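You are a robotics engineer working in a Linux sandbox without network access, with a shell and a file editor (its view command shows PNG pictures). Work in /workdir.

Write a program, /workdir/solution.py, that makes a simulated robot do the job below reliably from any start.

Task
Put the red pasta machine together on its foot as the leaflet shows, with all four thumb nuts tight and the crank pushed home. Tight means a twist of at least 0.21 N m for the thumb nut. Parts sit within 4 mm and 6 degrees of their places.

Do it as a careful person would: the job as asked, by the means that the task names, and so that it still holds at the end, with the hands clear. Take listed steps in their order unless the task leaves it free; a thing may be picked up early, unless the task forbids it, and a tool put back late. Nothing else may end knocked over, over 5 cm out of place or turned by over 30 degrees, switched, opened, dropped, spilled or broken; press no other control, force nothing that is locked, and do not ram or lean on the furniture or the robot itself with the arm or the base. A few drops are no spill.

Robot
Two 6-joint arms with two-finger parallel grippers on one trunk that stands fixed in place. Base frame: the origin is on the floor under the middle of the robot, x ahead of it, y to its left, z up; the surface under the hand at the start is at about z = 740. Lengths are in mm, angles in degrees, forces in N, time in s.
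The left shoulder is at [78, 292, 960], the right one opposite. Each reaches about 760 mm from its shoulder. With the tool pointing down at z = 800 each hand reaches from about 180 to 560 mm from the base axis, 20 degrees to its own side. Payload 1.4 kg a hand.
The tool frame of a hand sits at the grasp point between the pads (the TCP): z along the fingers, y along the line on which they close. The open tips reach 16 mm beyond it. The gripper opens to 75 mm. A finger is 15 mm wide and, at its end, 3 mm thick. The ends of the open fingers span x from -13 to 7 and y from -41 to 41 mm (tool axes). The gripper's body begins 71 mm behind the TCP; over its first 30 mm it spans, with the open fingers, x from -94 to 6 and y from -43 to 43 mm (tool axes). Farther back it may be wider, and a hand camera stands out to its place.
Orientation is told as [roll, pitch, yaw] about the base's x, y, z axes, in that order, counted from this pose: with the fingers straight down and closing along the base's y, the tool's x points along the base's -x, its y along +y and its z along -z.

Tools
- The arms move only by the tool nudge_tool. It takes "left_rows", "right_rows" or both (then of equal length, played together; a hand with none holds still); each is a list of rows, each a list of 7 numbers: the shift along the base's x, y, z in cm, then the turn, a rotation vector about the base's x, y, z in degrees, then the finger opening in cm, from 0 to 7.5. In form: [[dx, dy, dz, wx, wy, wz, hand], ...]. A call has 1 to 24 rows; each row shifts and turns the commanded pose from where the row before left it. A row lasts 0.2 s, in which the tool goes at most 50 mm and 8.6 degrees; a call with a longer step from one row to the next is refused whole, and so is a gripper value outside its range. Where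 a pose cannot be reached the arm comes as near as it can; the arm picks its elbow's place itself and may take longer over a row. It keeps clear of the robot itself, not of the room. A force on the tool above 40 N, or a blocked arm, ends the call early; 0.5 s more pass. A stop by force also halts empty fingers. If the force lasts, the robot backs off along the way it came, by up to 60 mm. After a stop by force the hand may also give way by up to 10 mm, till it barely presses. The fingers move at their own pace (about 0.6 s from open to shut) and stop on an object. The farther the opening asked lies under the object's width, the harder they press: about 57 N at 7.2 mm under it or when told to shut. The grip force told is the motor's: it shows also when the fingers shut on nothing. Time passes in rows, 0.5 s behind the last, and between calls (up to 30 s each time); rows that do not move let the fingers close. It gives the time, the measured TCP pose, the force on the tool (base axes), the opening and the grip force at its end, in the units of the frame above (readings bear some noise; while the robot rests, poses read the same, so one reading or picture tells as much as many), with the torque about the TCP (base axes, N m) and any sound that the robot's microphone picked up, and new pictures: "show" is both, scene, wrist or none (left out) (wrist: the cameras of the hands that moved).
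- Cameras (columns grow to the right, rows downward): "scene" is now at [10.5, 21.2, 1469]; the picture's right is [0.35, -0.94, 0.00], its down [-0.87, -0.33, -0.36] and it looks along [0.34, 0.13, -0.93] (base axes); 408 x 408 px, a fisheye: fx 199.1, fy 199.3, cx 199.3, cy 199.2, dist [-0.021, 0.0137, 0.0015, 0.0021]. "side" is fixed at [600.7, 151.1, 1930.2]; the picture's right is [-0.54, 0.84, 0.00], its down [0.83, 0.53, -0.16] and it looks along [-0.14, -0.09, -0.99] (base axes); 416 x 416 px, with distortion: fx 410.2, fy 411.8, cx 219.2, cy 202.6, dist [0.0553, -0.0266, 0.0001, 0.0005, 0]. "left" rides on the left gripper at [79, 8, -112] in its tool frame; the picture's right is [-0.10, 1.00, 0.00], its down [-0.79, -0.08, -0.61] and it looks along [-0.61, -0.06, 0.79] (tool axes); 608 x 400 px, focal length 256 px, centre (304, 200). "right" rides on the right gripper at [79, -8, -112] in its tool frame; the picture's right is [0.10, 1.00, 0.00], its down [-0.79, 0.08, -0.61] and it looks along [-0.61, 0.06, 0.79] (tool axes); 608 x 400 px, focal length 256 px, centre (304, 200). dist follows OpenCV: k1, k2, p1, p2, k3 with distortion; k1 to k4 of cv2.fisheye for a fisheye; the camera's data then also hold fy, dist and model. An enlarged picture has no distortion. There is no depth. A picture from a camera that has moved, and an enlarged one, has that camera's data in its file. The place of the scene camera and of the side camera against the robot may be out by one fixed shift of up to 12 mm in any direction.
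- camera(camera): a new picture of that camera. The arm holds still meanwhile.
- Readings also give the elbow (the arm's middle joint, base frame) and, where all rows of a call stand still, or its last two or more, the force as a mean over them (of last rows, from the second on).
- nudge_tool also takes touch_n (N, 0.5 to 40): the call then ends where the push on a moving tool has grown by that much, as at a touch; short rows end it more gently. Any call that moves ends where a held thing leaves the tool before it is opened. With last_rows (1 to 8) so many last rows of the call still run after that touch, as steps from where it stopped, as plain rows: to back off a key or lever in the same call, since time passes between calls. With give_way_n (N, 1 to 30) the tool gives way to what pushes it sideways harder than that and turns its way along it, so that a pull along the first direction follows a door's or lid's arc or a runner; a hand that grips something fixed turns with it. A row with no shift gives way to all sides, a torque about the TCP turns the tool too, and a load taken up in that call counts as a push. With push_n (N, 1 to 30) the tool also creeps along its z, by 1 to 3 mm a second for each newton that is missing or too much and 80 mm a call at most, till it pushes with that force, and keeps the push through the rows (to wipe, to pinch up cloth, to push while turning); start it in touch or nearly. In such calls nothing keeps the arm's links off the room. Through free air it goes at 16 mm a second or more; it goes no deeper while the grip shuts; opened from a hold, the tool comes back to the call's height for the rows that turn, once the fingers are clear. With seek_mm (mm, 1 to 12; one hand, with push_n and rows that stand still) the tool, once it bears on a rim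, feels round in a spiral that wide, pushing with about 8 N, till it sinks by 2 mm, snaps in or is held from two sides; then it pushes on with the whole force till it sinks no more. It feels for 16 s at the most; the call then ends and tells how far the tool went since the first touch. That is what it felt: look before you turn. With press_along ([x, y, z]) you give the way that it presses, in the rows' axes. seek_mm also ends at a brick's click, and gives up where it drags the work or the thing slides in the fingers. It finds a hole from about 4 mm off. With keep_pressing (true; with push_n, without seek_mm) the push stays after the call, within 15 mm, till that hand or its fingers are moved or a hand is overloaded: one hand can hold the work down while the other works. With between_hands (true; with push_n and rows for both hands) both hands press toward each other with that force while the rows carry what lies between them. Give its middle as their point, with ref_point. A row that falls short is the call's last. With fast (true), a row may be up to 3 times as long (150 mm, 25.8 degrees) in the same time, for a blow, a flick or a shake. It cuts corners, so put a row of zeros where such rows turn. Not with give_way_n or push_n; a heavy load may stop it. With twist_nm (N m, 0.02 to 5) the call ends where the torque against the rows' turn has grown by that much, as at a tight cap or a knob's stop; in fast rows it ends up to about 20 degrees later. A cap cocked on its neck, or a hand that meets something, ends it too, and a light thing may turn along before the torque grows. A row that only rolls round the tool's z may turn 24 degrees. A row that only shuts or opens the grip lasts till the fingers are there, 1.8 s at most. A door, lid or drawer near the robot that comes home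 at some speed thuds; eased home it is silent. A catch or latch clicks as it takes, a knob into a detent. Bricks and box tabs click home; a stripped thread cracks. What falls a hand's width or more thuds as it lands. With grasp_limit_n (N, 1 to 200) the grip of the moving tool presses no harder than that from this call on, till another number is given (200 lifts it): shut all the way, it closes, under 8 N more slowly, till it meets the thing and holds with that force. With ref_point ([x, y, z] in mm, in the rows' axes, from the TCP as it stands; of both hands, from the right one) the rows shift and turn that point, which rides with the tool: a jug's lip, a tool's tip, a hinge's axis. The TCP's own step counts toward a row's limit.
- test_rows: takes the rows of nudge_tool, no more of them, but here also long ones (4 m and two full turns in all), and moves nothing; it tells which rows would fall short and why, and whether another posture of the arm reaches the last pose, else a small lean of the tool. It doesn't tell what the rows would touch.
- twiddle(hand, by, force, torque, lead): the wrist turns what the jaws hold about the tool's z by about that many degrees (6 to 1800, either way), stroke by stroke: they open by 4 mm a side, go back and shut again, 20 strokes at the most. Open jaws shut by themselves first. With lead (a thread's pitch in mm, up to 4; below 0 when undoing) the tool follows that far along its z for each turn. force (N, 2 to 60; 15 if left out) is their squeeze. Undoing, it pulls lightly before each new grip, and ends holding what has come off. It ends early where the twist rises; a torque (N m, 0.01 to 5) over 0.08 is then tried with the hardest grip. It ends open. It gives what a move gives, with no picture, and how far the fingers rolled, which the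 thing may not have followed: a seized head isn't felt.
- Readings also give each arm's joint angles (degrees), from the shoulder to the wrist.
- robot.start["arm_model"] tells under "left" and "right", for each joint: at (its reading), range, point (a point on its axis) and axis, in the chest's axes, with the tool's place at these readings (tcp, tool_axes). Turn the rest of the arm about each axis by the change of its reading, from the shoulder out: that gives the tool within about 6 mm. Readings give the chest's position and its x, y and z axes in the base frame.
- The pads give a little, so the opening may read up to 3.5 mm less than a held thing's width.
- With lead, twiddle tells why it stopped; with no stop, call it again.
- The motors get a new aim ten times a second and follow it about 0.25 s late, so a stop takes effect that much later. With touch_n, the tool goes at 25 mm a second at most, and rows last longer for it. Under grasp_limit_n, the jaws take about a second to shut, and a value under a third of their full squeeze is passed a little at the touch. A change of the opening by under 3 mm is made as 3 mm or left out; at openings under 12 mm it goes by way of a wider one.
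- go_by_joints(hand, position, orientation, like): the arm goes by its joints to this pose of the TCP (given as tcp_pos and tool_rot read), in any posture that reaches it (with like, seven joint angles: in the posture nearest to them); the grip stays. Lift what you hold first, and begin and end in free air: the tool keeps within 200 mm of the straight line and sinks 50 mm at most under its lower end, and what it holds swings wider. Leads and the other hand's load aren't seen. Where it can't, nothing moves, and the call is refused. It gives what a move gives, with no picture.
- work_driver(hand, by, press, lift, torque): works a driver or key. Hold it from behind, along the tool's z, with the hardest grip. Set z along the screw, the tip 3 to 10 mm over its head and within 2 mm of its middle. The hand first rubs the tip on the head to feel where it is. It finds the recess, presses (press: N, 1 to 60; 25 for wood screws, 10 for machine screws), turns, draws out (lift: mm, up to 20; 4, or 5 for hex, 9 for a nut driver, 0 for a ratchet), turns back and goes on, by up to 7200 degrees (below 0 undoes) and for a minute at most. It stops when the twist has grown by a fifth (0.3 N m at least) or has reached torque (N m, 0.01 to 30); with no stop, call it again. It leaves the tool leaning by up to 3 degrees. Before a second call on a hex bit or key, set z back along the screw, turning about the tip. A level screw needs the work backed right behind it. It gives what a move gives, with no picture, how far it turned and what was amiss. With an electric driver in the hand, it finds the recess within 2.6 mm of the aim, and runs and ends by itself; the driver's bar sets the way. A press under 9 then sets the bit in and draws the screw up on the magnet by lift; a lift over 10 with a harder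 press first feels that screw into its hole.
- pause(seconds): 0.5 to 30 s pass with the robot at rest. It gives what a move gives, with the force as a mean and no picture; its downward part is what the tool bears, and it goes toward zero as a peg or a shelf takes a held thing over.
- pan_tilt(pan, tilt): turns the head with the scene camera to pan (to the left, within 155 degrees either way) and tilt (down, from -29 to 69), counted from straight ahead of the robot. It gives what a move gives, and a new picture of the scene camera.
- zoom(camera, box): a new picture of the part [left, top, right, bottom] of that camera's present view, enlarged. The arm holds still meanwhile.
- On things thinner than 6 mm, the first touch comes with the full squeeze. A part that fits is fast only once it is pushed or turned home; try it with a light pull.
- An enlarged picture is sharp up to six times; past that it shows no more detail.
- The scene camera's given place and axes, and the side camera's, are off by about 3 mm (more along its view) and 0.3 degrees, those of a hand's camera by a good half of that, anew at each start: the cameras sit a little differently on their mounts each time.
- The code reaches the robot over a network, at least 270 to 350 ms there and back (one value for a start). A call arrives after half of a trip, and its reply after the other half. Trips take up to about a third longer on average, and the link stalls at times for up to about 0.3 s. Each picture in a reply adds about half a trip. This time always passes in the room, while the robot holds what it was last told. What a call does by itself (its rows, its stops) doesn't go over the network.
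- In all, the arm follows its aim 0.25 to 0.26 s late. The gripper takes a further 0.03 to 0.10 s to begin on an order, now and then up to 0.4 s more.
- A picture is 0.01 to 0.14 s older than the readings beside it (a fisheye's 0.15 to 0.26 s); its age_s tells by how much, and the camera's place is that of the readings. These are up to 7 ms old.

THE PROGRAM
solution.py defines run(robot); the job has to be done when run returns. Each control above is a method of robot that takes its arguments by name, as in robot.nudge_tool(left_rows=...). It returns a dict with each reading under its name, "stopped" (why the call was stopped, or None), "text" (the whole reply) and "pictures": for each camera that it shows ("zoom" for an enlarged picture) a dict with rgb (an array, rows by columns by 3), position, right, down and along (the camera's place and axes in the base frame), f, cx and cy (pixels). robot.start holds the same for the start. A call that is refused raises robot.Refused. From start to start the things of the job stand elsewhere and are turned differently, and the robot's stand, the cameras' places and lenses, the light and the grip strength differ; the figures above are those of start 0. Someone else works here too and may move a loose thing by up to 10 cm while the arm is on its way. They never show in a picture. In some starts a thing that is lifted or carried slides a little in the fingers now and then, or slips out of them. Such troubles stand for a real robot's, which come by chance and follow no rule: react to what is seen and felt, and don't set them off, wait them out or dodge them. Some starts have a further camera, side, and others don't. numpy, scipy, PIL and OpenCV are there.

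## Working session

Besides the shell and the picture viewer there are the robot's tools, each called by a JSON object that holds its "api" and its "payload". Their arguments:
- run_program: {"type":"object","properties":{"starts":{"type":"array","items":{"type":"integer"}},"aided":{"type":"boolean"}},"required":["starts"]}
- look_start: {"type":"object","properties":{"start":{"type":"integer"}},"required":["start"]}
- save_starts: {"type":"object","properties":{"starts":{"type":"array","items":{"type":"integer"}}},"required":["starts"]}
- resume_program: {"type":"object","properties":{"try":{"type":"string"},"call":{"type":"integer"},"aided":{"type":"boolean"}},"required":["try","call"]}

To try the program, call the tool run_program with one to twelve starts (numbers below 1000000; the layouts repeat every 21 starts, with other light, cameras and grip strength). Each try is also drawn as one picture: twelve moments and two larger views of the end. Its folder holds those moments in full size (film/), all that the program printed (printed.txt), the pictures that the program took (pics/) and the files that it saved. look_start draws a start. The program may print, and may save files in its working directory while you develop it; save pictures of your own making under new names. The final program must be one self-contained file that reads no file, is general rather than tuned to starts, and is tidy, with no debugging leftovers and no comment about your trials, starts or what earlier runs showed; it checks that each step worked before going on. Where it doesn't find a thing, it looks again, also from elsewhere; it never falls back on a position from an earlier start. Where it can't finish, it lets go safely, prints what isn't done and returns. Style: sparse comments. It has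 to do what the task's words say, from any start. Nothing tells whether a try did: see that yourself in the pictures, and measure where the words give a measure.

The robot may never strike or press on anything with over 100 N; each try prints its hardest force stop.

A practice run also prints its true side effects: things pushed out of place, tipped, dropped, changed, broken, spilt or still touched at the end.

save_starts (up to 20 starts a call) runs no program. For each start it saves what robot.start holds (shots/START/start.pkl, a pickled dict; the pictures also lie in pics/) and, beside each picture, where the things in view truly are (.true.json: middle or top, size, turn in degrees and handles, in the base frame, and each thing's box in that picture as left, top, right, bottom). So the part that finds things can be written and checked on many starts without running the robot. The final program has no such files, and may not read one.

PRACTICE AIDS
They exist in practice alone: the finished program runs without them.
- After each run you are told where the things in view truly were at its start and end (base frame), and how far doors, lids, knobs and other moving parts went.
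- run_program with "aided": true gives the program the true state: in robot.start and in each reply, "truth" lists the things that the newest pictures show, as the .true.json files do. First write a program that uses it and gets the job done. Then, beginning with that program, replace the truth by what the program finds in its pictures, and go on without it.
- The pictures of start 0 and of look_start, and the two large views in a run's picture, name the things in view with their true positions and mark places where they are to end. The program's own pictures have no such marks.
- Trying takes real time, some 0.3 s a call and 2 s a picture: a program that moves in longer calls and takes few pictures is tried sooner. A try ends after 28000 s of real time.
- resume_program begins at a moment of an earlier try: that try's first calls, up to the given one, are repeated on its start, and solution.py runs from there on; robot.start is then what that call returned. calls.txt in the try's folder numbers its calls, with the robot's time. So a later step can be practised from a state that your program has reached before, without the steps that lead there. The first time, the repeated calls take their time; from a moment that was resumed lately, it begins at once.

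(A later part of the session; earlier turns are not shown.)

```bash
cd /workdir && cat src/e_view.py
```

```text
# ---------------------------------------------------------------- pictures

# Per material: log(R/G), log(B/G) and log brightness against the table's, each with its spread.
COLOURS = {GREEN: (0.01, 0.05, -0.01, 0.06, -0.15, 0.3), RED: (1.05, 0.25, -0.03, 0.1, -0.9, 0.45),
           BRASS: (0.3, 0.12, -0.65, 0.18, -0.3, 0.35), BLUE: (-0.25, 0.15, 0.55, 0.15, -0.6, 0.4),
           BLACK: (0.15, 0.06, 0.09, 0.06, -1.1, 0.3), WOOD: (0.4, 0.07, -0.2, 0.1, -0.15, 0.4),
           PALE: (0.15, 0.05, 0.07, 0.05, 0.3, 0.35)}


def to_pixels(picture, points):
    """Where points of the base frame lie in a picture as the robot gives it."""
    local = apply(inv(picture_place(picture)), points)
    off = norm(local[..., :2], axis=-1, keepdims=True) + 1e-9
    tangent = off / local[..., 2:]
    if picture.get('model') == 'fisheye':
        theta = np.arctan2(off, local[..., 2:])
        tangent = theta * np.polyval(np.r_[picture['dist'][::-1], 1], theta ** 2)
    return (picture['cx'], picture['cy']) + picture['f'] * tangent * local[..., :2] / off


def stitched(whole, tiles, f=1000):
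    """One picture from enlarged parts of another, each brought to its exposure."""
    corners = np.array([(np.array(c) - (t['cx'], t['cy'])) / t['f'] for t in tiles for c in (0, t['rgb'].shape[1::-1])])
    low = corners.min(0)
    size = tuple(((corners.max(0) - low) * f).astype(int))
    total = np.zeros((*size[::-1], 4), np.float32)
    for tile in tiles:
        view = View(tile, picture_place(whole))
        grid = np.mgrid[8:view.size[0]:12, 8:view.size[1]:12].reshape(2, -1).T
        at = to_pixels(whole, view.eye + 500 * view.rays(grid)).astype(int).clip(0, np.array(whole['rgb'].shape[1::-1]) - 1)
        gain = np.median((whole['rgb'][at[:, 1], at[:, 0]] + 1.0) / (view.rgb[grid[:, 1], grid[:, 0]] + 1.0), 0)
        weight = np.outer(*[np.minimum(np.arange(n), np.arange(n)[::-1]).clip(0, 20) ** 2 for n in view.size[::-1]])
        k = f / view.f
        total += cv2.warpAffine(np.float32(np.dstack([view.rgb * gain * weight[..., None], weight])),
                                np.c_[np.eye(2) * k, -view.centre * k - low * f - 0.5], size)
    rgb = (total[..., :3] / (total[..., 3:] + 1e-6)).clip(0, 255).astype(np.uint8)
    return {'rgb': rgb, 'f': f, 'cx': -low[0] * f, 'cy': -low[1] * f}


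def depth_along(bodies, origin, rays):
    """How far each ray runs till it meets one of the bodies."""
    depth = np.full(len(rays), np.inf)
    for shape, place in bodies:
        to = apply(place, shape.middle) - origin
        near = np.flatnonzero(to @ to - (rays @ to).clip(0) ** 2 < shape.radius ** 2)
        if len(near):
            depth[near] = np.minimum(depth[near], shape.cast(apply(inv(place), origin), rays[near] @ place[:3, :3])[0])
    return depth


class Fit:
    def __init__(self, motion, centre, information, quality, count):
        self.motion, self.centre, self.information, self.quality, self.count = motion, centre, information, quality, count
        self.twist = twist_at(motion, centre)


class View:
    """A picture without distortion and the place it was taken from."""

    def __init__(self, picture, place):
        self.place, self.f, self.rgb = place, picture['f'], picture['rgb']
        self.centre, self.size = np.array([picture['cx'], picture['cy']]) - 0.5, np.array(self.rgb.shape[1::-1])
        self.tone = cv2.GaussianBlur(np.sqrt(self.rgb.astype(np.float32) / 255), (0, 0), 0.7)
        self.like = self.hidden = None

    @property
    def eye(self):
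        return self.place[:3, 3]

    def pixels(self, points):
        local = (points - self.eye) @ self.place[:3, :3]
        return self.f * local[..., :2] / local[..., 2:].clip(5) + self.centre

    def rays(self, pixels):
        return unit(np.insert((np.asarray(pixels) - self.centre) / self.f, 2, 1, -1)) @ self.place[:3, :3].T

    def ground(self, pixels, z=TABLE_Z):
        rays = self.rays(pixels)
        return self.eye + rays * (z - self.eye[2]) / np.minimum(rays[..., 2:], -0.02)

    def inside(self, pixels, margin=3):
        return ((pixels > margin) & (pixels < self.size - 1 - margin)).all(-1)

    def scale(self, point):
        return self.f / max((point - self.eye) @ self.place[:3, 2], 20)

    def edges(self, bodies, screens=()):
        """The points on the bodies' edges that can be seen: place, pixel, normal in the picture and length in pixels."""
        found = []
        for shape, place in bodies:
            to = apply(inv(place), self.eye) - shape.at
            a, b = np.sum(to * shape.n1, 1) > 0, np.sum(to * shape.n2, 1) > 0
            i = np.where(shape.crease, a | b, a != b)
            found.append(np.c_[apply(place, shape.at[i]), (shape.tangent * shape.length[:, None])[i] @ place[:3, :3].T])
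        points, spans = np.hsplit(np.vstack(found), 2)
        pixels = self.pixels(points)
        along = self.pixels(points + spans) - pixels
        i = np.flatnonzero(self.inside(pixels) & (norm(along, axis=1) > 0.1))
        to = points[i] - self.eye
        i = i[depth_along([*bodies, *screens], self.eye, unit(to)) > norm(to, axis=1) - 0.6]
        return points[i], pixels[i], unit(along[i])[:, ::-1] * (1, -1), norm(along[i], axis=1)

    def steps_near(self, pixels, normals, reach):
        """The three strongest steps in colour across each edge point: how far off, and how sure."""
        across, tangents = np.arange(-reach - 1, reach + 2)[:, None], normals[:, None, ::-1] * (-1, 1)
        colour = 0
        for k in (-1.5, 0, 1.5):
            at = (pixels[:, None] + normals[:, None] * across + k * tangents).astype(np.float32)
            colour = colour + cv2.remap(self.tone, at, None, cv2.INTER_LINEAR, borderMode=cv2.BORDER_REPLICATE) / 3
        g = norm(colour[:, 2:] - colour[:, :-2], axis=2)
        tops = np.where((g[:, 1:-1] > g[:, 2:]) & (g[:, 1:-1] >= g[:, :-2]), g[:, 1:-1], 0)
        j = np.argsort(-tops, 1)[:, :3]
        a, b, c, top = (np.take_along_axis(m, j + k, 1) for m, k in ((g, 0), (g, 1), (g, 2), (tops, 0)))
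        return j + 1 - reach + np.clip(0.5 * (a - c) / (a - 2 * b + c - 1e-9), -0.5, 0.5), top ** 2 / (top ** 2 + 0.03 ** 2)

    def fit(self, bodies, covariance, screens=(), start=np.eye(4), reaches=(12, 7, 4, 4)):
        """The rigid motion that lays the bodies' edges on the picture's; covariance holds about the first one's middle."""
        centre = apply(bodies[0][1], bodies[0][0].middle)
        prior, motion = np.linalg.inv(covariance), start
        for reach in reaches:
            points, pixels, normals, lengths = self.edges([(s, motion @ p) for s, p in bodies], screens)
            if len(points) < 6:
                return Fit(motion, centre, np.zeros((6, 6)), 0.0, 0)
            off, sure = self.steps_near(pixels, normals, reach)
            local, pivot = apply(inv(self.place), points), apply(motion, centre)
            slope = np.c_[normals, -np.sum(normals * local[:, :2], 1) / local[:, 2]] * self.f / local[:, 2:]
            slope = slope @ self.place[:3, :3].T
            slope = np.c_[slope, np.radians(np.cross(points - pivot, slope))]
            so_far, step = np.r_[pivot - centre, rotvec(motion)], np.zeros(6)
            share = np.minimum(lengths / 8, 1)
            for sigma in np.geomspace(reach / 2, max(0.8, reach / 6), 6):
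                weights = sure * np.exp(-0.5 * ((off - (slope @ step)[:, None]) / sigma) ** 2)
                weights /= weights.sum(1, keepdims=True) + 0.1
                information = slope.T @ (slope * (weights.sum(1) * share)[:, None]) / sigma ** 2
                pull = slope.T @ (np.sum(weights * off, 1) * share) / sigma ** 2
                step = np.linalg.solve(information + prior, pull - prior @ so_far)
            motion = nudged(motion, step, pivot)
        return Fit(motion, centre, information, np.average(weights.sum(1), weights=lengths), lengths.sum())

    def classify(self):
        """Works out, per material, how well each pixel shows it: from -1 to 1."""
        blank = self.rgb.max(2) == 0
        self.hidden = blank.astype(np.uint8)
        if self.like:
            return self
        logs = np.log(cv2.GaussianBlur(self.rgb.astype(np.float32), (0, 0), 0.8) + 4)
        features = [logs[..., 0] - logs[..., 1], logs[..., 2] - logs[..., 1], logs[..., 1]]
        red, blue, light = few = np.array([f[::5, ::5].ravel() for f in features])
        green = few[:, (red < 0.02) & (2 * red + blue < -0.15) & (blue < 0.1) & (light > 3.6)]
        table = np.median(green, 1) if green.shape[1] > 200 else np.float32((-0.12, -0.13, 4.5))
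        odds = {}
        for material, numbers in COLOURS.items():
            off = sum(((f - (t + m)) / s) ** 2 for f, t, m, s in zip(features, table, numbers[::2], numbers[1::2]))
            odds[material] = (1 + off / 8) ** -5 / float(np.prod(numbers[1::2]))
        half = sum(odds.values()) / 2
        self.like = {material: np.where(blank, 0, p / half - 1) for material, p in odds.items()}
        return self

    def paint(self, canvas, body, value=None, k=1.0, shift=0.0):
        """Draws a body in its materials' numbers, or in one value."""
        shape, place = body
        eye = apply(inv(place), self.eye)
        for piece in sorted(shape.pieces, key=lambda p: -norm((p.low + p.high) / 2 - eye)):
            outline = np.int32((self.pixels(apply(place, piece.corners)) * k + shift).clip(-3e4, 3e4) * 16)
            cv2.fillConvexPoly(canvas, cv2.convexHull(outline), piece.material if value is None else value, cv2.LINE_8, 4)

    def hide(self, bodies):
        """What these bodies cover tells nothing about anything else."""
        canvas = np.zeros_like(self.hidden)
        for body in bodies:
            self.paint(canvas, body, 1)
        self.hidden |= cv2.dilate(canvas, np.ones((3, 3), np.uint8))

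    def match(self, shape, places, reach):
        """Slides the shape's colours over the picture by up to reach mm, from each of the places.

        Gives per place the area that agrees (mm2), its share of the part in view, that part's share and the shift."""
        middle = apply(places[0], shape.middle)
        scale, at = self.scale(middle), self.pixels(middle)
        k = min(1.0, 70 / (shape.radius * scale))
        spans = [np.abs(self.pixels(apply(p, shape.corners)) - at).max() for p in places[::len(places) // 6 + 1]]
        half, slide = min(int(max(spans) * k * 1.15) + 3, 250), int(reach * scale * k)
        warp, size = np.c_[np.eye(2) * k, half + slide - at * k], (2 * (half + slide) + 1,) * 2
        seen = 1 - cv2.warpAffine(self.hidden, warp, size, flags=cv2.INTER_NEAREST, borderValue=1)
        window = np.dstack([cv2.warpAffine(self.like[m], warp, size) * seen - 0.08 * (1 - seen) for m in shape.materials])
        results = []
        for place in places:
            canvas = np.full((6 * half + 3,) * 2, ANY, np.uint8)
            self.paint(canvas, (shape, place), None, 3 * k, 3 * (half - at * k) + 1)
            canvas = canvas[1::3, 1::3]
            template = np.float32(canvas[..., None] == shape.materials)
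            _, best, _, (x, y) = cv2.minMaxLoc(cv2.matchTemplate(np.float32(window), template, cv2.TM_CCORR))
            shown, whole = np.sum(seen[y:y + 2 * half + 1, x:x + 2 * half + 1][canvas != ANY]) + 1, template.sum() + 1
            results.append((best / (k * scale) ** 2, (best + 0.08 * (whole - shown)) / shown, shown / whole,
                            (np.array([x, y]) - slide) / k))
        return results

    def locate(self, shape, place, reach, depths, yaws):
        """Where the shape's colours fit best, up to reach mm across the view from a place."""
        centre = apply(place, shape.middle)
        ray = unit(centre - self.eye)
        places = [nudged(place, np.r_[ray * far, UP * yaw], centre) for far in depths for yaw in yaws]
        (*_, shift), best = max(zip(self.match(shape, places, reach), places), key=lambda r: r[0][0] * (1 + r[0][1]))
        return shifted(best, (self.rays(self.pixels(centre) + shift) - ray) * norm(centre - self.eye))
```

```bash
cd /workdir && cat src/f_bench.py
```

```text
# ---------------------------------------------------------------- what stands on the table

FRAMES = ('dial frame', 'crank frame')
PARTS = {'dial frame': 1, 'crank frame': 1, 'chute': 1, 'scraper': 2, 'bearing': 4, 'roller': 2, 'yoke': 2, 'nut': 4,
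         'hopper': 1, 'crank': 1}
MAIN_MATERIAL = {'dial frame': RED, 'crank frame': RED, 'yoke': RED, 'bearing': BRASS, 'scraper': BLUE, 'crank': WOOD,
                 'chute': PALE, 'hopper': PALE, 'roller': PALE, 'nut': BLACK}
# After how many degrees about the upright a part looks the same again.
PERIOD = {'scraper': 180, 'bearing': 180, 'roller': 180, 'yoke': 180, 'hopper': 180, 'nut': 30}
# The ways a part can lie, the usual one first.
FRAME_RESTS = [EYE, rx(90), rx(-70), rx(180), ry(90)]
RESTS = {'dial frame': FRAME_RESTS, 'crank frame': FRAME_RESTS, 'chute': [EYE, ry(90), ry(206)],
         'scraper': [EYE, ry(90), ry(180)], 'bearing': [EYE, rx(90), ry(90), rx(180)], 'roller': [EYE],
         'yoke': [EYE, rx(90), rx(168)], 'nut': [EYE, rx(180), rx(90)], 'hopper': [EYE, rx(180), ry(70)],
         'crank': [ry(-90), ry(90)]}


def nearest_rest(thing):
    return max(RESTS[thing.kind], key=lambda rest: rest[2] @ thing.place[2, :3])


def levelled(thing):
    """The turn of a part that lies flat about as this one does."""
    rest = nearest_rest(thing)
    return rz(yaw_of(thing.place[:3, :3] @ rest.T)) @ rest


class Sighting:
    def __init__(self, view, kind, place, fit):
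        area, agreement, self.shown, _ = view.match(SHAPES[kind], [place], 0)[0]
        self.kind, self.place, self.fit, self.quality, self.agreement = kind, place, fit, fit.quality, agreement
        self.score, self.outline = area * fit.quality, fit.count * (fit.quality - 0.55) / view.scale(fit.centre)
        self.good = agreement > 0.2 and fit.quality > 0.52 and agreement + fit.quality > 0.95 and self.shown > 0.12


class Bench:
    """The table, the walls beside it and the things on it."""

    def __init__(self):
        self.things, self.fixtures, self.walls, self.table = [], {}, [], None

    @property
    def foot(self):
        return self.fixtures['foot']

    def bodies(self, but=()):
        return [t.body() for t in [*self.fixtures.values(), *self.things] if t not in but]

    def missing(self):
        kinds = [t.kind for t in self.things]
        short = [kind for kind, count in PARTS.items() if kinds.count(kind) < count]
        return list(dict.fromkeys([*FRAMES, *short])) if set(short) & set(FRAMES) else short

    def on_table(self, points, margin=0.0):
        place, half = self.table
        return (np.abs(apply(inv(place), points)[..., :2]) < half - margin).all(-1)

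    def floor(self, points):
        """The height of what a thing would rest on, under each point."""
        if 'rack' not in self.fixtures:
            return np.full(points.shape[:-1], TABLE_Z)
        board = SHAPES['rack'].pieces[0].high
        return TABLE_Z + board[2] * (np.abs(apply(inv(self.fixtures['rack'].place), points)) < board)[..., :2].all(-1)

    def rested(self, shape, turn, at, rock=False):
        """The pose of a shape that rests with its middle above a point; with rock, it tips along its length."""
        places = []
        for tip in np.arange(-14, 15, 1.0) if rock else [0]:
            tipped = rot(unit(np.cross(UP, turn[:, 1])) * tip) @ turn
            place = pose(tipped, np.r_[at[:2], 0] - tipped @ shape.middle)
            points = apply(place, shape.at if rock else shape.corners)
            lift = np.max((self.floor(points) if rock else TABLE_Z) - points[:, 2])
            places.append((lift, shifted(place, lift * UP)))
        return min(places, key=lambda p: p[0])[1]

    def near_rack(self, shape, place):
        return self.floor(apply(place, shape.at[::4])).max() > TABLE_Z

    def slid(self, view, shape, place, shift):
        """The place moved over the table so that it shifts by so many pixels."""
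        middle = apply(place, shape.middle)
        return shifted(place, view.ground(view.pixels(middle) + shift, middle[2]) - middle)

    def sight(self, view, kind, place, screens, sway=0.0):
        """Settles a guess at a part on the picture's edges and rates it; sway is the camera's doubt in height."""
        shape = SHAPES[kind]
        middle = apply(place, shape.middle)
        raised = shifted(place, view.ground(view.pixels(middle), middle[2] + 8) - middle)
        loose = kind in ('scraper', 'roller') and self.near_rack(shape, raised)
        place = raised if loose else place
        first, tilt = int(np.clip(4 * view.scale(place[:3, 3]), 6, 14)), 0.3 + sway / 2
        for _ in range(1 + loose):
            if loose:
                level = rot(np.cross(UP, place[:3, 1]) * np.degrees(place[2, 1])) @ place[:3, :3]
                pixel = view.pixels(apply(place, shape.middle))
                for _ in range(2):
                    place = self.rested(shape, level, view.ground(pixel, apply(place, shape.middle)[2]), True)
            doubt = spread(rz(yaw_of(place)), 6, 6, 0.3 + sway * (1 + loose), tilt + 3 * loose,
                           tilt + 10 * loose * (kind == 'scraper'), 8)
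            fit = view.fit([(shape, place)], doubt, screens, reaches=(first, first * 2 // 3, 4))
            place = fit.motion @ place
        return Sighting(view, kind, place, fit)

    def settle(self, view, kind, place, screens, doubt):
        """The same for a part whose place is known within some mm in any direction."""
        first = int(np.clip(1.5 * doubt * view.scale(place[:3, 3]), 6, 16))
        tilt = 0.4 * doubt + 4 * (kind == 'scraper')
        covariance = spread(rz(yaw_of(place)), doubt, doubt, doubt, 0.4 * doubt, tilt, doubt)
        fit = view.fit([(SHAPES[kind], place)], covariance, screens, reaches=(first, first * 2 // 3, 5, 4))
        return Sighting(view, kind, fit.motion @ place, fit)

    def search(self, view, kind, turns, pixel, reach, screens, sway=0.0, tries=3):
        """The best sightings of a part in one of these turns, near a pixel."""
        shape = SHAPES[kind]
        height = apply(self.rested(shape, turns[0], UP), shape.middle)[2]
        places = [self.rested(shape, turn, view.ground(pixel, height)) for turn in turns]
        ranked = sorted(zip(view.match(shape, places, reach), places), key=lambda r: -r[0][0])
        chosen = []
        for (area, agreement, _, shift), place in ranked:
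            if len(chosen) < tries and area > 0.6 * ranked[0][0][0] and agreement > 0.15 and all(
                    norm(offset(place, other)[3:]) > 20 for other, _ in chosen):
                chosen.append((place, self.slid(view, shape, place, shift)))
        return [self.sight(view, kind, place, screens, sway) for _, place in chosen]

    def turns(self, kind, rest):
        step = min(30.0, 420 / SHAPES[kind].radius)
        period = PERIOD.get(kind, 360) if rest[2, 2] ** 2 > 0.99 else 360
        return [rz(yaw) @ rest for yaw in np.linspace(0, period, int(period / step), endpoint=False)]

    def prepare(self, view, screens):
        """Sets a picture up for finding parts: only the table counts, and not what is known on it."""
        view.classify()
        y, x = np.mgrid[:view.size[1]:4, :view.size[0]:4]
        within = self.on_table(view.ground(np.dstack([x, y]), TABLE_Z + 4), 2)
        within = cv2.resize(np.uint8(within), tuple(view.size), interpolation=cv2.INTER_NEAREST)
        view.hidden |= (within == 0) & (view.like[RED] < 0) & (view.like[BLUE] < 0)
        view.hide([body for body in screens if body[0] is not SHAPES['rack']])
        if 'rack' in self.fixtures:
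            board = np.zeros_like(view.hidden)
            view.paint(board, self.fixtures['rack'].body(), 1)
            view.like[WOOD][cv2.dilate(board, np.ones((5, 5), np.uint8)) > 0] = 0

    def discover(self, view, screens=(), sway=0.0, fallen=False):
        """Adds the missing parts that a picture shows; with fallen, also those that lie in another way."""
        screens = list(screens)
        self.prepare(view, self.bodies() + screens)
        found = []
        for material in dict.fromkeys(MAIN_MATERIAL.values()):
            spent = np.zeros_like(view.hidden)
            for _ in range(14):
                kinds = [k for k in self.missing() if MAIN_MATERIAL[k] == material]
                mask = np.uint8((view.like[material] > 0.2) & (view.hidden + spent == 0))
                count, labels, stats, centres = cv2.connectedComponentsWithStats(
                    cv2.morphologyEx(mask, cv2.MORPH_OPEN, np.ones((3, 3), np.uint8)))
                if count < 2 or not kinds:
                    break
                blob = 1 + np.argmax(stats[1:, cv2.CC_STAT_AREA])
                if stats[blob, cv2.CC_STAT_AREA] < 40 * view.scale(view.ground(centres[blob])) ** 2:
                    break
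                sightings = [s for kind in kinds for rest in RESTS[kind][:None if fallen else 1]
                             for s in self.search(view, kind, self.turns(kind, rest), centres[blob],
                                                  0.7 * SHAPES[kind].radius + 5, self.bodies() + screens, sway)]
                if globals().get('DEBUG'): print(material, view.ground(centres[blob]), stats[blob, 4], [(s.kind, round(s.agreement, 2), round(s.quality, 2), round(s.shown, 2), round(s.score)) for s in sightings])  # DEBUG
                sightings = [s for s in sightings if s.good and self.room_for(s)]
                if sightings:
                    best = max(sightings, key=lambda s: s.score)
                    found.append(Thing(best.kind, best.place))
                    found[-1].sighting = best
                    self.things.append(found[-1])
                    view.hide([found[-1].body()])
                    view.hidden |= cv2.dilate(view.hidden, np.ones((7, 7), np.uint8)) & (labels == blob)
                else:
                    spent[labels == blob] = 1
        if any(t.kind in FRAMES for t in found):
            self.tell_frames_apart(view, [t for t in found if t.kind in FRAMES], screens)
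        return found

    def room_for(self, sighting):
        points = apply(sighting.place, SHAPES[sighting.kind].at[::3])
        others = [body for body in self.bodies() if body[0] is not SHAPES['rack']]
        return self.on_table(points.mean(0)) and all(np.mean(s.distance(apply(inv(p), points)) < -2) < 0.2 for s, p in others)

    def find_fixture(self, view, kind, near, reach, yaws):
        shape = SHAPES[kind]
        for _ in range(2):
            places = [self.rested(shape, rz(yaw), near) for yaw in yaws]
            (_, agreement, _, shift), place = max(zip(view.match(shape, places, reach), places), key=lambda r: r[0][0])
            place, reach = self.slid(view, shape, place, shift), 30
            near = apply(place, shape.middle)
        free = 10 if kind == 'foot' else 0.5
        fit = view.fit([(shape, place)], spread(EYE, 10, 10, free, 0.3, 0.3, 4), self.bodies(), reaches=(14, 9, 6, 4, 4))
        if agreement > 0.2 and fit.quality > 0.35:
            self.fixtures[kind] = Thing(kind, fit.motion @ place)
            self.fixtures[kind].sighting = (agreement, fit.quality)

    def find_table(self, view):
        green = cv2.morphologyEx(np.uint8(view.like[GREEN] > 0.6), cv2.MORPH_OPEN, np.ones((9, 9), np.uint8))
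        _, labels, stats, _ = cv2.connectedComponentsWithStats(green)
        y, x = np.nonzero(labels == 1 + np.argmax(stats[1:, cv2.CC_STAT_AREA]))
        points = view.ground(np.c_[x, y][::7])
        centre, _, yaw = cv2.minAreaRect(np.float32(points[:, :2]))
        place = pose(rz((yaw + 45) % 90 - 45), (*centre, TABLE_Z))
        half = np.abs(apply(inv(place), points))[:, :2].max(0)
        self.table = place, half
        self.walls = [(place[:3, i], place[:3, i] @ place[:3, 3] + half[i]) for i in (0, 1)]

    def survey(self, view):
        """Reads the first picture of the whole table. The foot's known height sets the camera right."""
        self.find_table(view.classify())
        self.prepare(view, [])
        self.find_fixture(view, 'foot', self.table[0][:3, 3], 300, np.arange(-30, 31, 3))
        if 'foot' not in self.fixtures:
            raise Trouble('the foot is not in sight')
        level = pose(rz(yaw_of(self.foot.place)), (*self.foot.place[:2, 3], TABLE_Z + FOOT_HEIGHT))
        view.place, self.foot.place = level @ inv(self.foot.place) @ view.place, level
        self.find_table(view)
        for kind, yaws in (('leaflet', np.arange(-20, 21, 2)), ('rack', np.arange(-45, 46, 3))):
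            view.hide(self.bodies())
            self.find_fixture(view, kind, self.table[0][:3, 3] + (200 * (kind == 'leaflet'), 0, 0), 450, yaws)
        self.discover(view)

    def tell_frames_apart(self, view, frames, screens):
        """The two side frames differ only in their boss, which may face away; the evidence adds up over pictures."""
        self.prepare(view, [*self.bodies(frames), *screens])
        for frame in frames:
            others, rating = [*self.bodies([frame]), *screens], lambda s: s.score + 6 * s.outline
            dial, hub = (max((self.settle(view, kind, frame.place @ pose(rz(a)), others, 2) for a in (0, 180)), key=rating)
                         for kind in FRAMES)
            log('     frames', [(round(s.score), round(s.outline), round(yaw_of(s.place))) for s in (dial, hub)])  # DEBUG
            if dial.good or hub.good:
                frame.like_dial += (rating(dial) - rating(hub)) * view.scale(frame.middle())
                frame.place = max(dial, hub, key=rating).place
        both = sorted((t for t in self.things if t.kind in FRAMES), key=lambda t: -t.like_dial)
        if len(both) == 2 and not any(t.fitted for t in both):
            for frame, kind in zip(both, FRAMES):
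                frame.become(kind, frame.place)
        elif len(both) == 2:
            fitted, loose = sorted(both, key=lambda t: not t.fitted)
            loose.become(FRAMES[1 - FRAMES.index(fitted.kind)], loose.place)
```

```bash
cd /workdir && cat src/g_plan.py
```

```text
# ---------------------------------------------------------------- grasps

PINCH = np.array([-1.0, 0.0, 9.0])
X, Y, Z = EYE


def finger_balls():
    """Balls that fill a finger: centre, radius and the margin to keep."""
    balls = []
    for z in (14.5, 11.5, 8, 4, -1, -7, -14, -23, -34, -46, -58):
        far, inner, outer = (np.interp(-z, -FINGER[:, 0], FINGER[:, i]) for i in (1, 2, 3))
        r = (outer - inner) / 2
        count = int((FINGER_EDGE - far - 2 * r) / (1.6 * r + 2)) + 2
        balls += [(x, inner + r, z, r, 0.04 * (14.5 - z)) for x in np.linspace(far + r, FINGER_EDGE - r, count)]
    return np.array(balls)


FINGER_BALLS = finger_balls()
# Link, centre and radius with the margin to keep.
ARM_BALLS = np.array([(6, x, y, -77, 17) for x in np.linspace(-83, -5, 5) for y in np.linspace(-34, 34, 5)]
                     + [(6, -44, 0, z, 36) for z in (-105, -130, -155)] + [(6, -84, 0, -95, 20), (6, 85, 0, -120, 24)]
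                     + [(6, x, 0, -122, 13) for x in (0, 18, 36, 54)]
                     + [(4, 0, 0, 0, 46), (3, 70, 0, -74, 50), (3, 60, 0, -30, 48), (3, 0, 0, 0, 50), (2, 0, 0, 0, 55)]
                     + [(2, x, 0, 60, 48) for x in (40, 90, 140, 190)] + [(1, 0, 0, z, 52) for z in (80, 140, 200)], float)


def carried(places, points):
    """Points as each of an array of poses carries them."""
    return np.einsum('nij,kj->nki', places[:, :3, :3], points, optimize=True) + places[:, None, :3, 3]


def finger_centres(tools, widths):
    sides = [carried(tools, FINGER_BALLS[:, :3] * (1, s, 1)) + (s * widths / 2 * tools[:, :3, 1].T).T[:, None] for s in BOTH]
    return np.concatenate(sides, 1)


def sites(kind):
    """Where a part can be pinched: point, closing axis, width, cost, and whether that serves only to fetch it."""
    def signed(*values):
        return sorted({s * v for v in values for s in BOTH})

    def askew(points, axis, thickness):
        return [(p, rz(a) @ axis, thickness / np.cos(np.radians(a)) + 24 * np.tan(np.radians(abs(a))), abs(a) / 4, True)
                for p in points for a in signed(22, 42)]

    def around(point, axis, width, cost, step=15, rough=False):
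        return [(point, rot(axis * a) @ X, width, cost, rough) for a in range(0, 180, step)]

    if kind in FRAMES:
        return ([((x, 0, z), Y, 22, abs(x) / 12 + (z > 50), abs(x) > 35) for x in signed(0, 16, 30, 47) for z in (54, 47)]
                + [((x, 0, 31), Y, 22, 4, True) for x in signed(47)] + askew([(x, 0, 53) for x in signed(44)], Y, 22)
                + [((0, 19, 30), X, 32 if kind == 'dial frame' else 22, 5, True), ((0, -2, 31), Z, 62, 5, False)])
    if kind == 'chute':
        return ([((0, y, z), X, 52, abs(y) / 12 + z - 9, abs(y) > 45) for y in signed(0, 20, 40, 58) for z in (8, 9.5, 11)]
                + askew([(0, y, 11) for y in signed(62)], X, 46))
    if kind == 'scraper':
        return ([((0, y, z), X, 4, abs(y) / 20 + z / 3 - 3, abs(y) > 50) for y in signed(0, 20, 40, 66) for z in (10, 12)]
                + askew([(0, y, 11) for y in signed(68)], X, 4)
                + [((x, y, 7.5), Z, 15, 5, False) for x in signed(3) for y in signed(0, 40)])
    if kind == 'bearing':
        return ([((x, 0, z), Y, 14, 1.5 * (x == 0) + z / 4 - 5, False) for x in signed(0, 6.5) for z in (21, 24)]
                + [((0, 0, z), X, 23, 2, False) for z in (12, 22)] + [((0, 0, 6), Y, 14, 2, False), ((0, 0, 15), Z, 30, 4, True)])
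    if kind == 'roller':
        return [s for y in signed(0, 14, 35, 62) for s in around((0, y, 0), Y, 25, abs(y) / 7, 12, abs(y) > 20)]
    if kind == 'yoke':
        return ([((x, 0, 24.5), Y, 22, abs(x) / 12, abs(x) > 35) for x in signed(0, 16, 30, 47)]
                + askew([(x, 0, 23) for x in signed(44)], Y, 22) + [((x, 0, 26.4), Z, 11, 5, False) for x in signed(14)])
    if kind == 'nut':
        return (around((0, 0, 12), Z, 27.5, 0) + [((0, 0, 8.5), Z, 17, 3, True)]
                + [((0, 0, 12), rz(a) @ ry(22) @ X, 30.5, 7, True) for a in range(0, 360, 20)])
    if kind == 'hopper':
        return ([((0, y, z), Y, 3.2, 1, False) for y in signed(69.4) for z in (23, 27)]
                + [((0, y, 32), X, 56.6, 1 + abs(y) / 20, False) for y in signed(0, 25, 50)]
                + [((s * 24.3, y, 27), ry(s * 19.8) @ X, 2.5, 3 + abs(y) / 25, False) for s in BOTH for y in signed(0, 40)])
    return (around((0, -8, 0), Y, 20, 0) + around((0, -30, -58.4), Y, 19.2, 3)
            + [((0, -7.5, z), Y, 4.7, 2, False) for z in (-20, -32)])


class Grasps:
    """Tool poses in a part's frame that pinch it without touching it elsewhere."""

    def __init__(self, kind):
        rows = []
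        for point, axis, width, cost, rough in sites(kind):
            first = unit(np.cross(axis, Z if abs(axis[2]) < 0.999 else Y))
            backs = (0,) if kind == 'chute' else (0, 3)
            for along, y, back in itertools.product([rot(axis * a) @ first for a in range(0, 360, 9)], (axis, -axis), backs):
                turn = np.c_[np.cross(y, along), y, along]
                rows.append((pose(turn, point - turn @ PINCH - back * along), width, cost + back / 2, rough))
        tools, widths, costs, rough = map(np.array, zip(*rows))
        free = (SHAPES[kind].distance(finger_centres(tools, widths + 4)) > np.tile(FINGER_BALLS[:, 3], 2) + 0.3).all(1)
        near = ARM_BALLS[ARM_BALLS[:, 0] == 6]
        free &= (SHAPES[kind].distance(carried(tools, near[:, 1:4])) > near[:, 4]).all(1)
        self.tools, self.widths, self.costs, self.rough = tools[free], widths[free], costs[free], rough[free]


def way_out(tools):
    """The steepest way up that keeps the fingers in their planes."""
    y = tools[..., :3, 1]
    return unit(UP - y * y[..., 2:] - 0.05 * tools[..., :3, 2])


def raised(tools, by):
    tools = tools.copy()
    tools[..., :3, 3] += by
    return tools


# ---------------------------------------------------------------- planning

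ROOMY, HOVER, OTHER_ARM = 10.0, 45.0, 265.0
PARK = np.array([-8.0, -25, 108, 75, 90, 0])
ALOFT = np.array([-6.0, -25, 100, 25, 90, 0])


class Target:
    """A pose to bring a part to, from so far along a direction."""

    def __init__(self, place, cost=0.0, entry=30.0, way=UP, seat=None):
        self.place, self.cost, self.entry, self.way = place, cost, entry, way
        self.seat, self.final = seat, seat is not None


class Move:
    def __init__(self, arm, grip, width, gap, target, cost, rough):
        self.arm, self.grip, self.width, self.gap, self.target = arm, grip, width, gap, target
        self.cost, self.rough = cost, rough


class Planner:
    def __init__(self, bench, arms):
        self.bench, self.arms, self.known = bench, arms, {}

    def grasps(self, kind):
            self.known[kind] = Grasps(kind)
        return self.known[kind]

    def clearance(self, centres, radii, but=(), cap=ROOMY, table=True):
        """The least gap, up to cap, between each row of balls and the room."""
        points, radii = centres.reshape(-1, 3), np.broadcast_to(radii, centres.shape[:2]).ravel()
        above = points[:, 2] - TABLE_Z - radii
        gaps = np.minimum(cap, above + np.minimum(3, 3 * above + 2)) if table else np.full(len(points), float(cap))
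        for normal, level in self.bench.walls:
            gaps = np.minimum(gaps, level - 5 - points @ normal - radii)
        x, y, z = points.T.copy()
        for shape, place in self.bench.bodies(but) + [(TRUNK, np.eye(4))]:
            corners = apply(place, shape.corners)
            low, high, reach = corners.min(0), corners.max(0), radii + cap
            i = np.flatnonzero((z - reach < high[2]) & (y - reach < high[1]) & (y + reach > low[1]))
            i = i[(x[i] - reach[i] < high[0]) & (x[i] + reach[i] > low[0])]
            local = apply(inv(place), points[i])
            for piece in shape.pieces if len(i) else []:
                j = np.flatnonzero(np.maximum(piece.low - local, local - piece.high).max(1) < reach[i])
                gaps[i[j]] = np.minimum(gaps[i[j]], piece.distance(local[j]) - radii[i[j]])
        return gaps.reshape(centres.shape[:2]).min(1)

    def arm_clearance(self, arm, q, widths, but=(), cap=ROOMY, load=None):
        """The same for an arm in each of the postures q, its fingers at each of the widths, with a load in its hand."""
        links = arm.links(q)
        centres = [carried(links[k], ARM_BALLS[ARM_BALLS[:, 0] == k, 1:4]) for k in (6, 4, 3, 2, 1)]
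        centres += [finger_centres(links[6], w + np.zeros(len(q))) for w in widths]
        radii = np.r_[ARM_BALLS[:, 4], np.tile(FINGER_BALLS[:, 3] + FINGER_BALLS[:, 4], 2 * len(widths))]
        if load is not None:
            centres, radii = centres + [carried(links[6], load)], np.r_[radii, np.full(len(load), 2.0)]
        centres = np.concatenate(centres, 1)
        return np.minimum(self.clearance(centres, radii, but, cap), (centres[..., 1] * arm.side - radii).min(1) + OTHER_ARM)

    def route(self, arm, goal, opening):
        """The corners of a way through joint space that keeps clear of the room."""
        held = [arm.held] if arm.held else []
        load = apply(arm.in_hand, arm.held.shape.at[::len(arm.held.shape.at) // 90]) if held else None
        widths, nodes = {arm.width, max(opening, arm.width)}, [arm.q, goal]
        for q in nodes[:2]:
            tool = arm.tool(q)
            back = unit((arm.tool(PARK)[:3, 3] - tool[:3, 3]) * (1, 1, 0))
            options = [arm.joints(shifted(tool, up * UP + pull * back)) for up, pull in ((45, 0), (100, 15), (160, 70))]
            options += [q - (0, a, 0, 0, 0, 0) for a in (7, 18)] + [np.r_[q[0], PARK[1:k], q[k:]] for k in (4, 6)]
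            nodes += [option for option in options if slack(option) > 2]
        nodes = np.array(nodes + [PARK])
        ends = arm.tool(nodes[:2])[:, :3, 3]
        rooms = self.arm_clearance(arm, nodes[:2], widths, held, 28, load)
        costs = norm((nodes[:, None] - nodes) * (8, 8, 7, 6, 5, 5), axis=2) / 40 + 3
        checked = set()
        while True:
            before, way = dijkstra(costs, indices=1, return_predecessors=True)[1], [0]
            while way[-1] != 1:
                way.append(before[way[-1]])
            fresh = {tuple(sorted(edge)) for edge in zip(way, way[1:])} - checked
            if not fresh:
                return nodes[way[1:]]
            for a, b in fresh:
                path = np.array(arm.sweep(nodes[a], nodes[b], 14))
                away = norm(arm.tool(path)[:, None, :3, 3] - ends, axis=2)
                lack = (rooms - 2 + 0.25 * away).min(1).clip(None, 28) - self.arm_clearance(arm, path, widths, held, 28, load)
                costs[a, b] = costs[b, a] = costs[a, b] + 3 * lack.max().clip(0)
            checked |= fresh

    def strain(self, arm, tools, away, elbow=30, least=2.5):
        """Postures for tool poses, and how awkward they are there and a way off; inf out of reach."""
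        q, off = arm.joints(tools), arm.joints(raised(tools, away))
        spare = np.minimum(slack(q), slack(off) + 1)
        with np.errstate(invalid='ignore'):
            cost = ((14 - spare).clip(0) / 3 + (50 - q[..., 2]).clip(0) / 10 + (np.abs(q[..., 4] - 90) / 50) ** 4
                    + (np.degrees(np.arccos(-tools[..., 2, 2].clip(-1, 1))) / 36) ** 2)
            return q, np.where((spare > least) & (np.abs(q[..., 4] - 90) < 76) & (q[..., 2] > elbow), cost, np.inf)

    def picks(self, arm, thing, place, among):
        """The cost of each of these grasps on a part at a place, and how far the fingers may stand off it."""
        grasps = self.grasps(thing.kind)
        tools, widths = place @ grasps.tools[among], grasps.widths[among]
        q, cost = self.strain(arm, tools, HOVER * way_out(tools))
        gaps, i = np.zeros(len(among)), np.flatnonzero(np.isfinite(cost))
        if len(i):
            room = self.arm_clearance(arm, q[i], [widths[i], widths[i] + 6], [thing], 6)
            cost[i] += np.where(room > 0.5, 5 / room.clip(0.5), np.inf)
            i = i[room > 0.5]
            gaps[i] = 3
        if len(i):
            tips = finger_centres(tools[i], np.minimum(widths[i] + 18, 75))
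            wide = self.clearance(tips, np.tile(FINGER_BALLS[:, 3], 2), [thing], 3, False) > 2.5
            gaps[i[wide]], cost[i[~wide]] = 9, cost[i[~wide]] + 2
        return cost + grasps.costs[among], gaps

    def best_drop(self, arm, thing, grips, widths, costs, targets, limit=np.inf, leeway=0.0):
        """The cheapest pair of a grip and a target at which the hand has room: cost and the two indices."""
        places, away = np.array([t.place for t in targets]), np.array([t.way * t.entry for t in targets])
        q, cost = self.strain(arm, places[None] @ grips[:, None], away, 46 - 8 * leeway, 4.5 - 1.5 * leeway)
        cost = (cost + costs[:, None] + [t.cost for t in targets]).ravel()
        order, best = np.argsort(cost)[:6000], (limit, None, None)
        for start in range(0, len(order), 200):
            i = order[start:start + 200]
            i = i[cost[i] + 0.8 < best[0]]
            if not len(i):
                break
            g = i // len(targets)
            room = self.arm_clearance(arm, q.reshape(-1, 6)[i], [widths[g], widths[g] + 5], [thing], 6) + leeway
            total = cost[i] + np.where(room > 0.3, 5 / room.clip(0.3), np.inf)
            if total.min() < best[0]:
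                best = (total.min(), *divmod(i[np.argmin(total)], len(targets)))
        return best

    def pickable(self, thing, arms=None):
        """Per arm, the grasps that it can take on a part where it lies: indices, costs and finger gaps."""
        grasps, options = self.grasps(thing.kind), {}
        among = np.flatnonzero((thing.place @ grasps.tools)[:, 2, 2] < -0.1)
        for arm in arms or self.arms:
            cost, gaps = self.picks(arm, thing, thing.place, among)
            cost += thing.shunned(arm, grasps.tools[among])
            i = np.argsort(cost)[:np.isfinite(cost).sum()]
            if len(i):
                options[arm] = among[i], cost[i], gaps[i]
        return options

    def best_move(self, thing, options, targets, most=2000):
        grasps, best = self.grasps(thing.kind), None
        for arm, (among, costs, gaps) in options.items():
            i = np.flatnonzero(~(grasps.rough[among] & targets[0].final))[:most]
            if len(i):
                cost, g, t = self.best_drop(arm, thing, grasps.tools[among[i]], grasps.widths[among[i]], costs[i], targets,
                                            best.cost if best else np.inf)
                if g is not None:
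                    k = among[i[g]]
                    best = Move(arm, grasps.tools[k], grasps.widths[k], gaps[i[g]], targets[t], cost, grasps.rough[k])
        return best

    def spots(self, thing, rests, count=140):
        """Free places on the table's near part to set a part down at."""
        shape, yaws = thing.shape, range(0, 360, 30)
        turned = np.array([self.bench.rested(shape, rz(a) @ r, np.zeros(3)) for r in rests for a in yaws])
        grid = np.mgrid[280:500:25, -500:501:25, :1].reshape(3, -1).T
        places = np.concatenate([raised(turned, at) for at in grid[self.bench.on_table(grid, 35)]])
        points = carried(places, shape.at[::len(shape.at) // 40])
        room = np.where(self.bench.on_table(points, 15).all(1), self.clearance(points, 0, [thing], 45, False), 0)
        room[(self.bench.floor(points) > TABLE_Z).any(1)] = 0
        places, room = places[room > 14], room[room > 14]
        chosen = np.argsort(-room - 35 * RANDOM.random(len(room)))
        return [Target(places[i], 60 / room[i]) for i in chosen[:count * 4]]

    def finishing_costs(self, thing, goals, spots):
        """What it would cost to take a part from each spot to its goal, going by reach alone at the spot."""
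        grasps, places = self.grasps(thing.kind), np.array([s.place for s in spots])
        best = np.full(len(spots), np.inf)
        for arm in self.arms:
            among = np.flatnonzero(~grasps.rough)
            costs = np.full(len(among), np.inf)
            for goal in goals:
                q, cost = self.strain(arm, goal.place @ grasps.tools[among], goal.way * goal.entry, 48, 5)
                cost += goal.cost + grasps.costs[among]
                i = np.argsort(cost)[:min(np.isfinite(cost).sum(), 2400 // len(goals))]
                if len(i):
                    room = self.arm_clearance(arm, q[i], [grasps.widths[among[i]] + 5], [thing], 6)
                    costs[i] = np.minimum(costs[i], cost[i] + np.where(room > 0.3, 5 / room.clip(0.3), np.inf))
            i = np.argsort(costs)[:min(np.isfinite(costs).sum(), 150)]
            if len(i):
                tools = places[:, None] @ grasps.tools[among[i]]
                low = carried(tools.reshape(-1, 4, 4), LOWEST)[..., 2].min(1).reshape(tools.shape[:2]) < TABLE_Z + 0.7
                best = np.minimum(best, (self.strain(arm, tools, HOVER * UP)[1] + costs[i] + np.where(low, np.inf, 0)).min(1))
        return best

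    def waystations(self, thing, goals):
        """Spots to set a part down at, each with what it would still cost from there."""
        nearest = nearest_rest(thing)
        spots = self.spots(thing, [RESTS[thing.kind][0]] + [nearest] * (nearest is not RESTS[thing.kind][0]))
        left = self.finishing_costs(thing, goals, spots) if spots else np.array([])
        good = np.array([s.place for s, cost in zip(spots, left) if np.isfinite(cost)])
        for spot, cost in zip(spots, left):
            if np.isinf(cost):
                apart = (3 - np.einsum('nij,ij->n', good[:, :3, :3], spot.place[:3, :3])
                         + norm(good[:, :3, 3] - spot.place[:3, 3], axis=1) / 150).min() if len(good) else 0
                cost = 25 + 3 * apart
            spot.cost += cost
        return spots

    def plan(self, thing, goals):
        """The next move for a part: to its goal or, where that is out of reach or awkward, to a better place."""
        options = self.pickable(thing)
        direct = self.best_move(thing, options, goals)
        if not options or direct and direct.cost < 13 + 6 * thing.moves:
            return direct
        spots = self.waystations(thing, goals)
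        detour = self.best_move(thing, options, spots, 120) if spots else None
        return detour if not direct or detour and detour.cost < direct.cost + 3 - 6 * thing.moves else direct


RANDOM = np.random.default_rng(1)
# The corners of the hand that can be lowest.
LOWEST = np.array([(6, 0, 16), (-6, 0, 16), (-25, 0, -5), (-65, 0, -38), (-100, 0, -62), (110, 0, -105)], float)


# ---------------------------------------------------------------- the leaflet's steps

# Per part: how far from its seat it meets narrow places, and how closely it has to be aimed at the first.
GATES = {'dial frame': ((105,), (1.2, 1.2, 1, 2, 2, 1.5)), 'crank frame': ((105,), (1.2, 1.2, 1, 2, 2, 1.5)),
         'chute': ((62, 4), (2, 1.0, 1, 2.5, 3, 1.2)), 'scraper': ((28, 16), (1.2, 1.2, 1, 0.8, 4, 0.45)),
         'bearing': ((12,), (1.0, 1.0, 1, 2.5, 2.5, 1.5)), 'roller': ((18,), (1.3, 1.0, 1, 1.5, 8, 0.8)),
         'yoke': ((43,), (1.2, 1.2, 1, 2, 2, 1.5)), 'nut': ((11,), (1.0, 1.0, 1, 3, 3, 20)),
         'hopper': ((9,), (1.3, 1.3, 1, 1.5, 3, 0.9)), 'crank': ((21.4,), (1.2, 1, 1.2, 2, 10, 2))}


def lead_ins(kind):
    """Ways into a close fit, told at its gate: the pose to land in, then stages of pose, sideways wrench and rows.

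    Held askew, the part dips a corner in, and is pushed along till the walls line it up."""
    def dipped(turn, corner, at):
        return pose(turn, at - turn @ corner)

    ways = []
    for a, b in itertools.product(BOTH, BOTH):
        if kind == 'bearing':
            first = dipped(ry(4.5 * a) @ rx(-6.5 * b), (11.5 * a, 7 * b, 0), (9.9 * a, 5.4 * b, -1.3))
            push = np.array([2.4 * a, 2.4 * b, 0, 0, 0, 0])
            ways.append((first, [(shifted(first, (2 * a, 2 * b, -2.5)), push, 9), (pose(EYE, -5 * UP), push / 2, 5)]))
        if kind == 'scraper':
            first = dipped(rz(-0.75 * a * b) @ rx(-1.2 * b) @ ry(12 * a), (2 * a, 78 * b, 0), (0.2 * a, 78 * b, -0.5))
            level, push = dipped(ry(12 * a), (2 * a, 0, 0), (2.5 * a, 0, -3)), np.array([3.0 * a, 0, 0, 0, 0, 0])
            ways.append((first, [(shifted(first, (2 * a, 0, -2.5)), push, 7), (level, push + (0, 0, 0, 0, 0, 0.3 * a * b), 7),
                                 (pose(EYE, -5 * UP), push / 3, 4)]))
    return ways


def goals_for(kind, seat):
    """The poses in which a part sits right, or from which it drops into its seat."""
    turns = [rz(a) for a in range(0, 360, 15 if kind == 'nut' else PERIOD.get(kind, 360))]
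    if kind == 'roller':
        turns = [turn @ ry(a) for turn in turns for a in range(-60, 61, 12)]
    drops = {'chute': (0, 2, 4, 6), 'roller': (0, 6, 12)}.get(kind, (0,))
    way = -seat[:3, 1] if kind == 'crank' else UP
    return [Target(seat @ pose(turn, drop * UP), drop / 3, GATES[kind][0][0] + 14 - drop, way, seat @ pose(turn))
            for turn in turns for drop in drops]


STEPS = [[('dial frame', (0, STUD_Y, 0), 0), ('crank frame', (0, -STUD_Y, 0), 180)],
         [('chute', (0, 0, 0), 0)],
         [('scraper', (a * ROLLER_X, 0, 34), 0) for a in (1, -1)],
         [('bearing', (a * ROLLER_X, b * STUD_Y, 50), 0) for a in (1, -1) for b in BOTH],
         [('roller', (a * ROLLER_X, 0, 66.1), 0) for a in (1, -1)],
         [('yoke', (0, b * STUD_Y, FRAME_TOP), 0) for b in BOTH],
         [('nut', (a * STUD_X, b * STUD_Y, YOKE_TOP), 0) for a in (1, -1) for b in BOTH],
         [('hopper', (0, 0, YOKE_TOP), 0)],
         [('crank', (0, -110, 30), 0)]]
```

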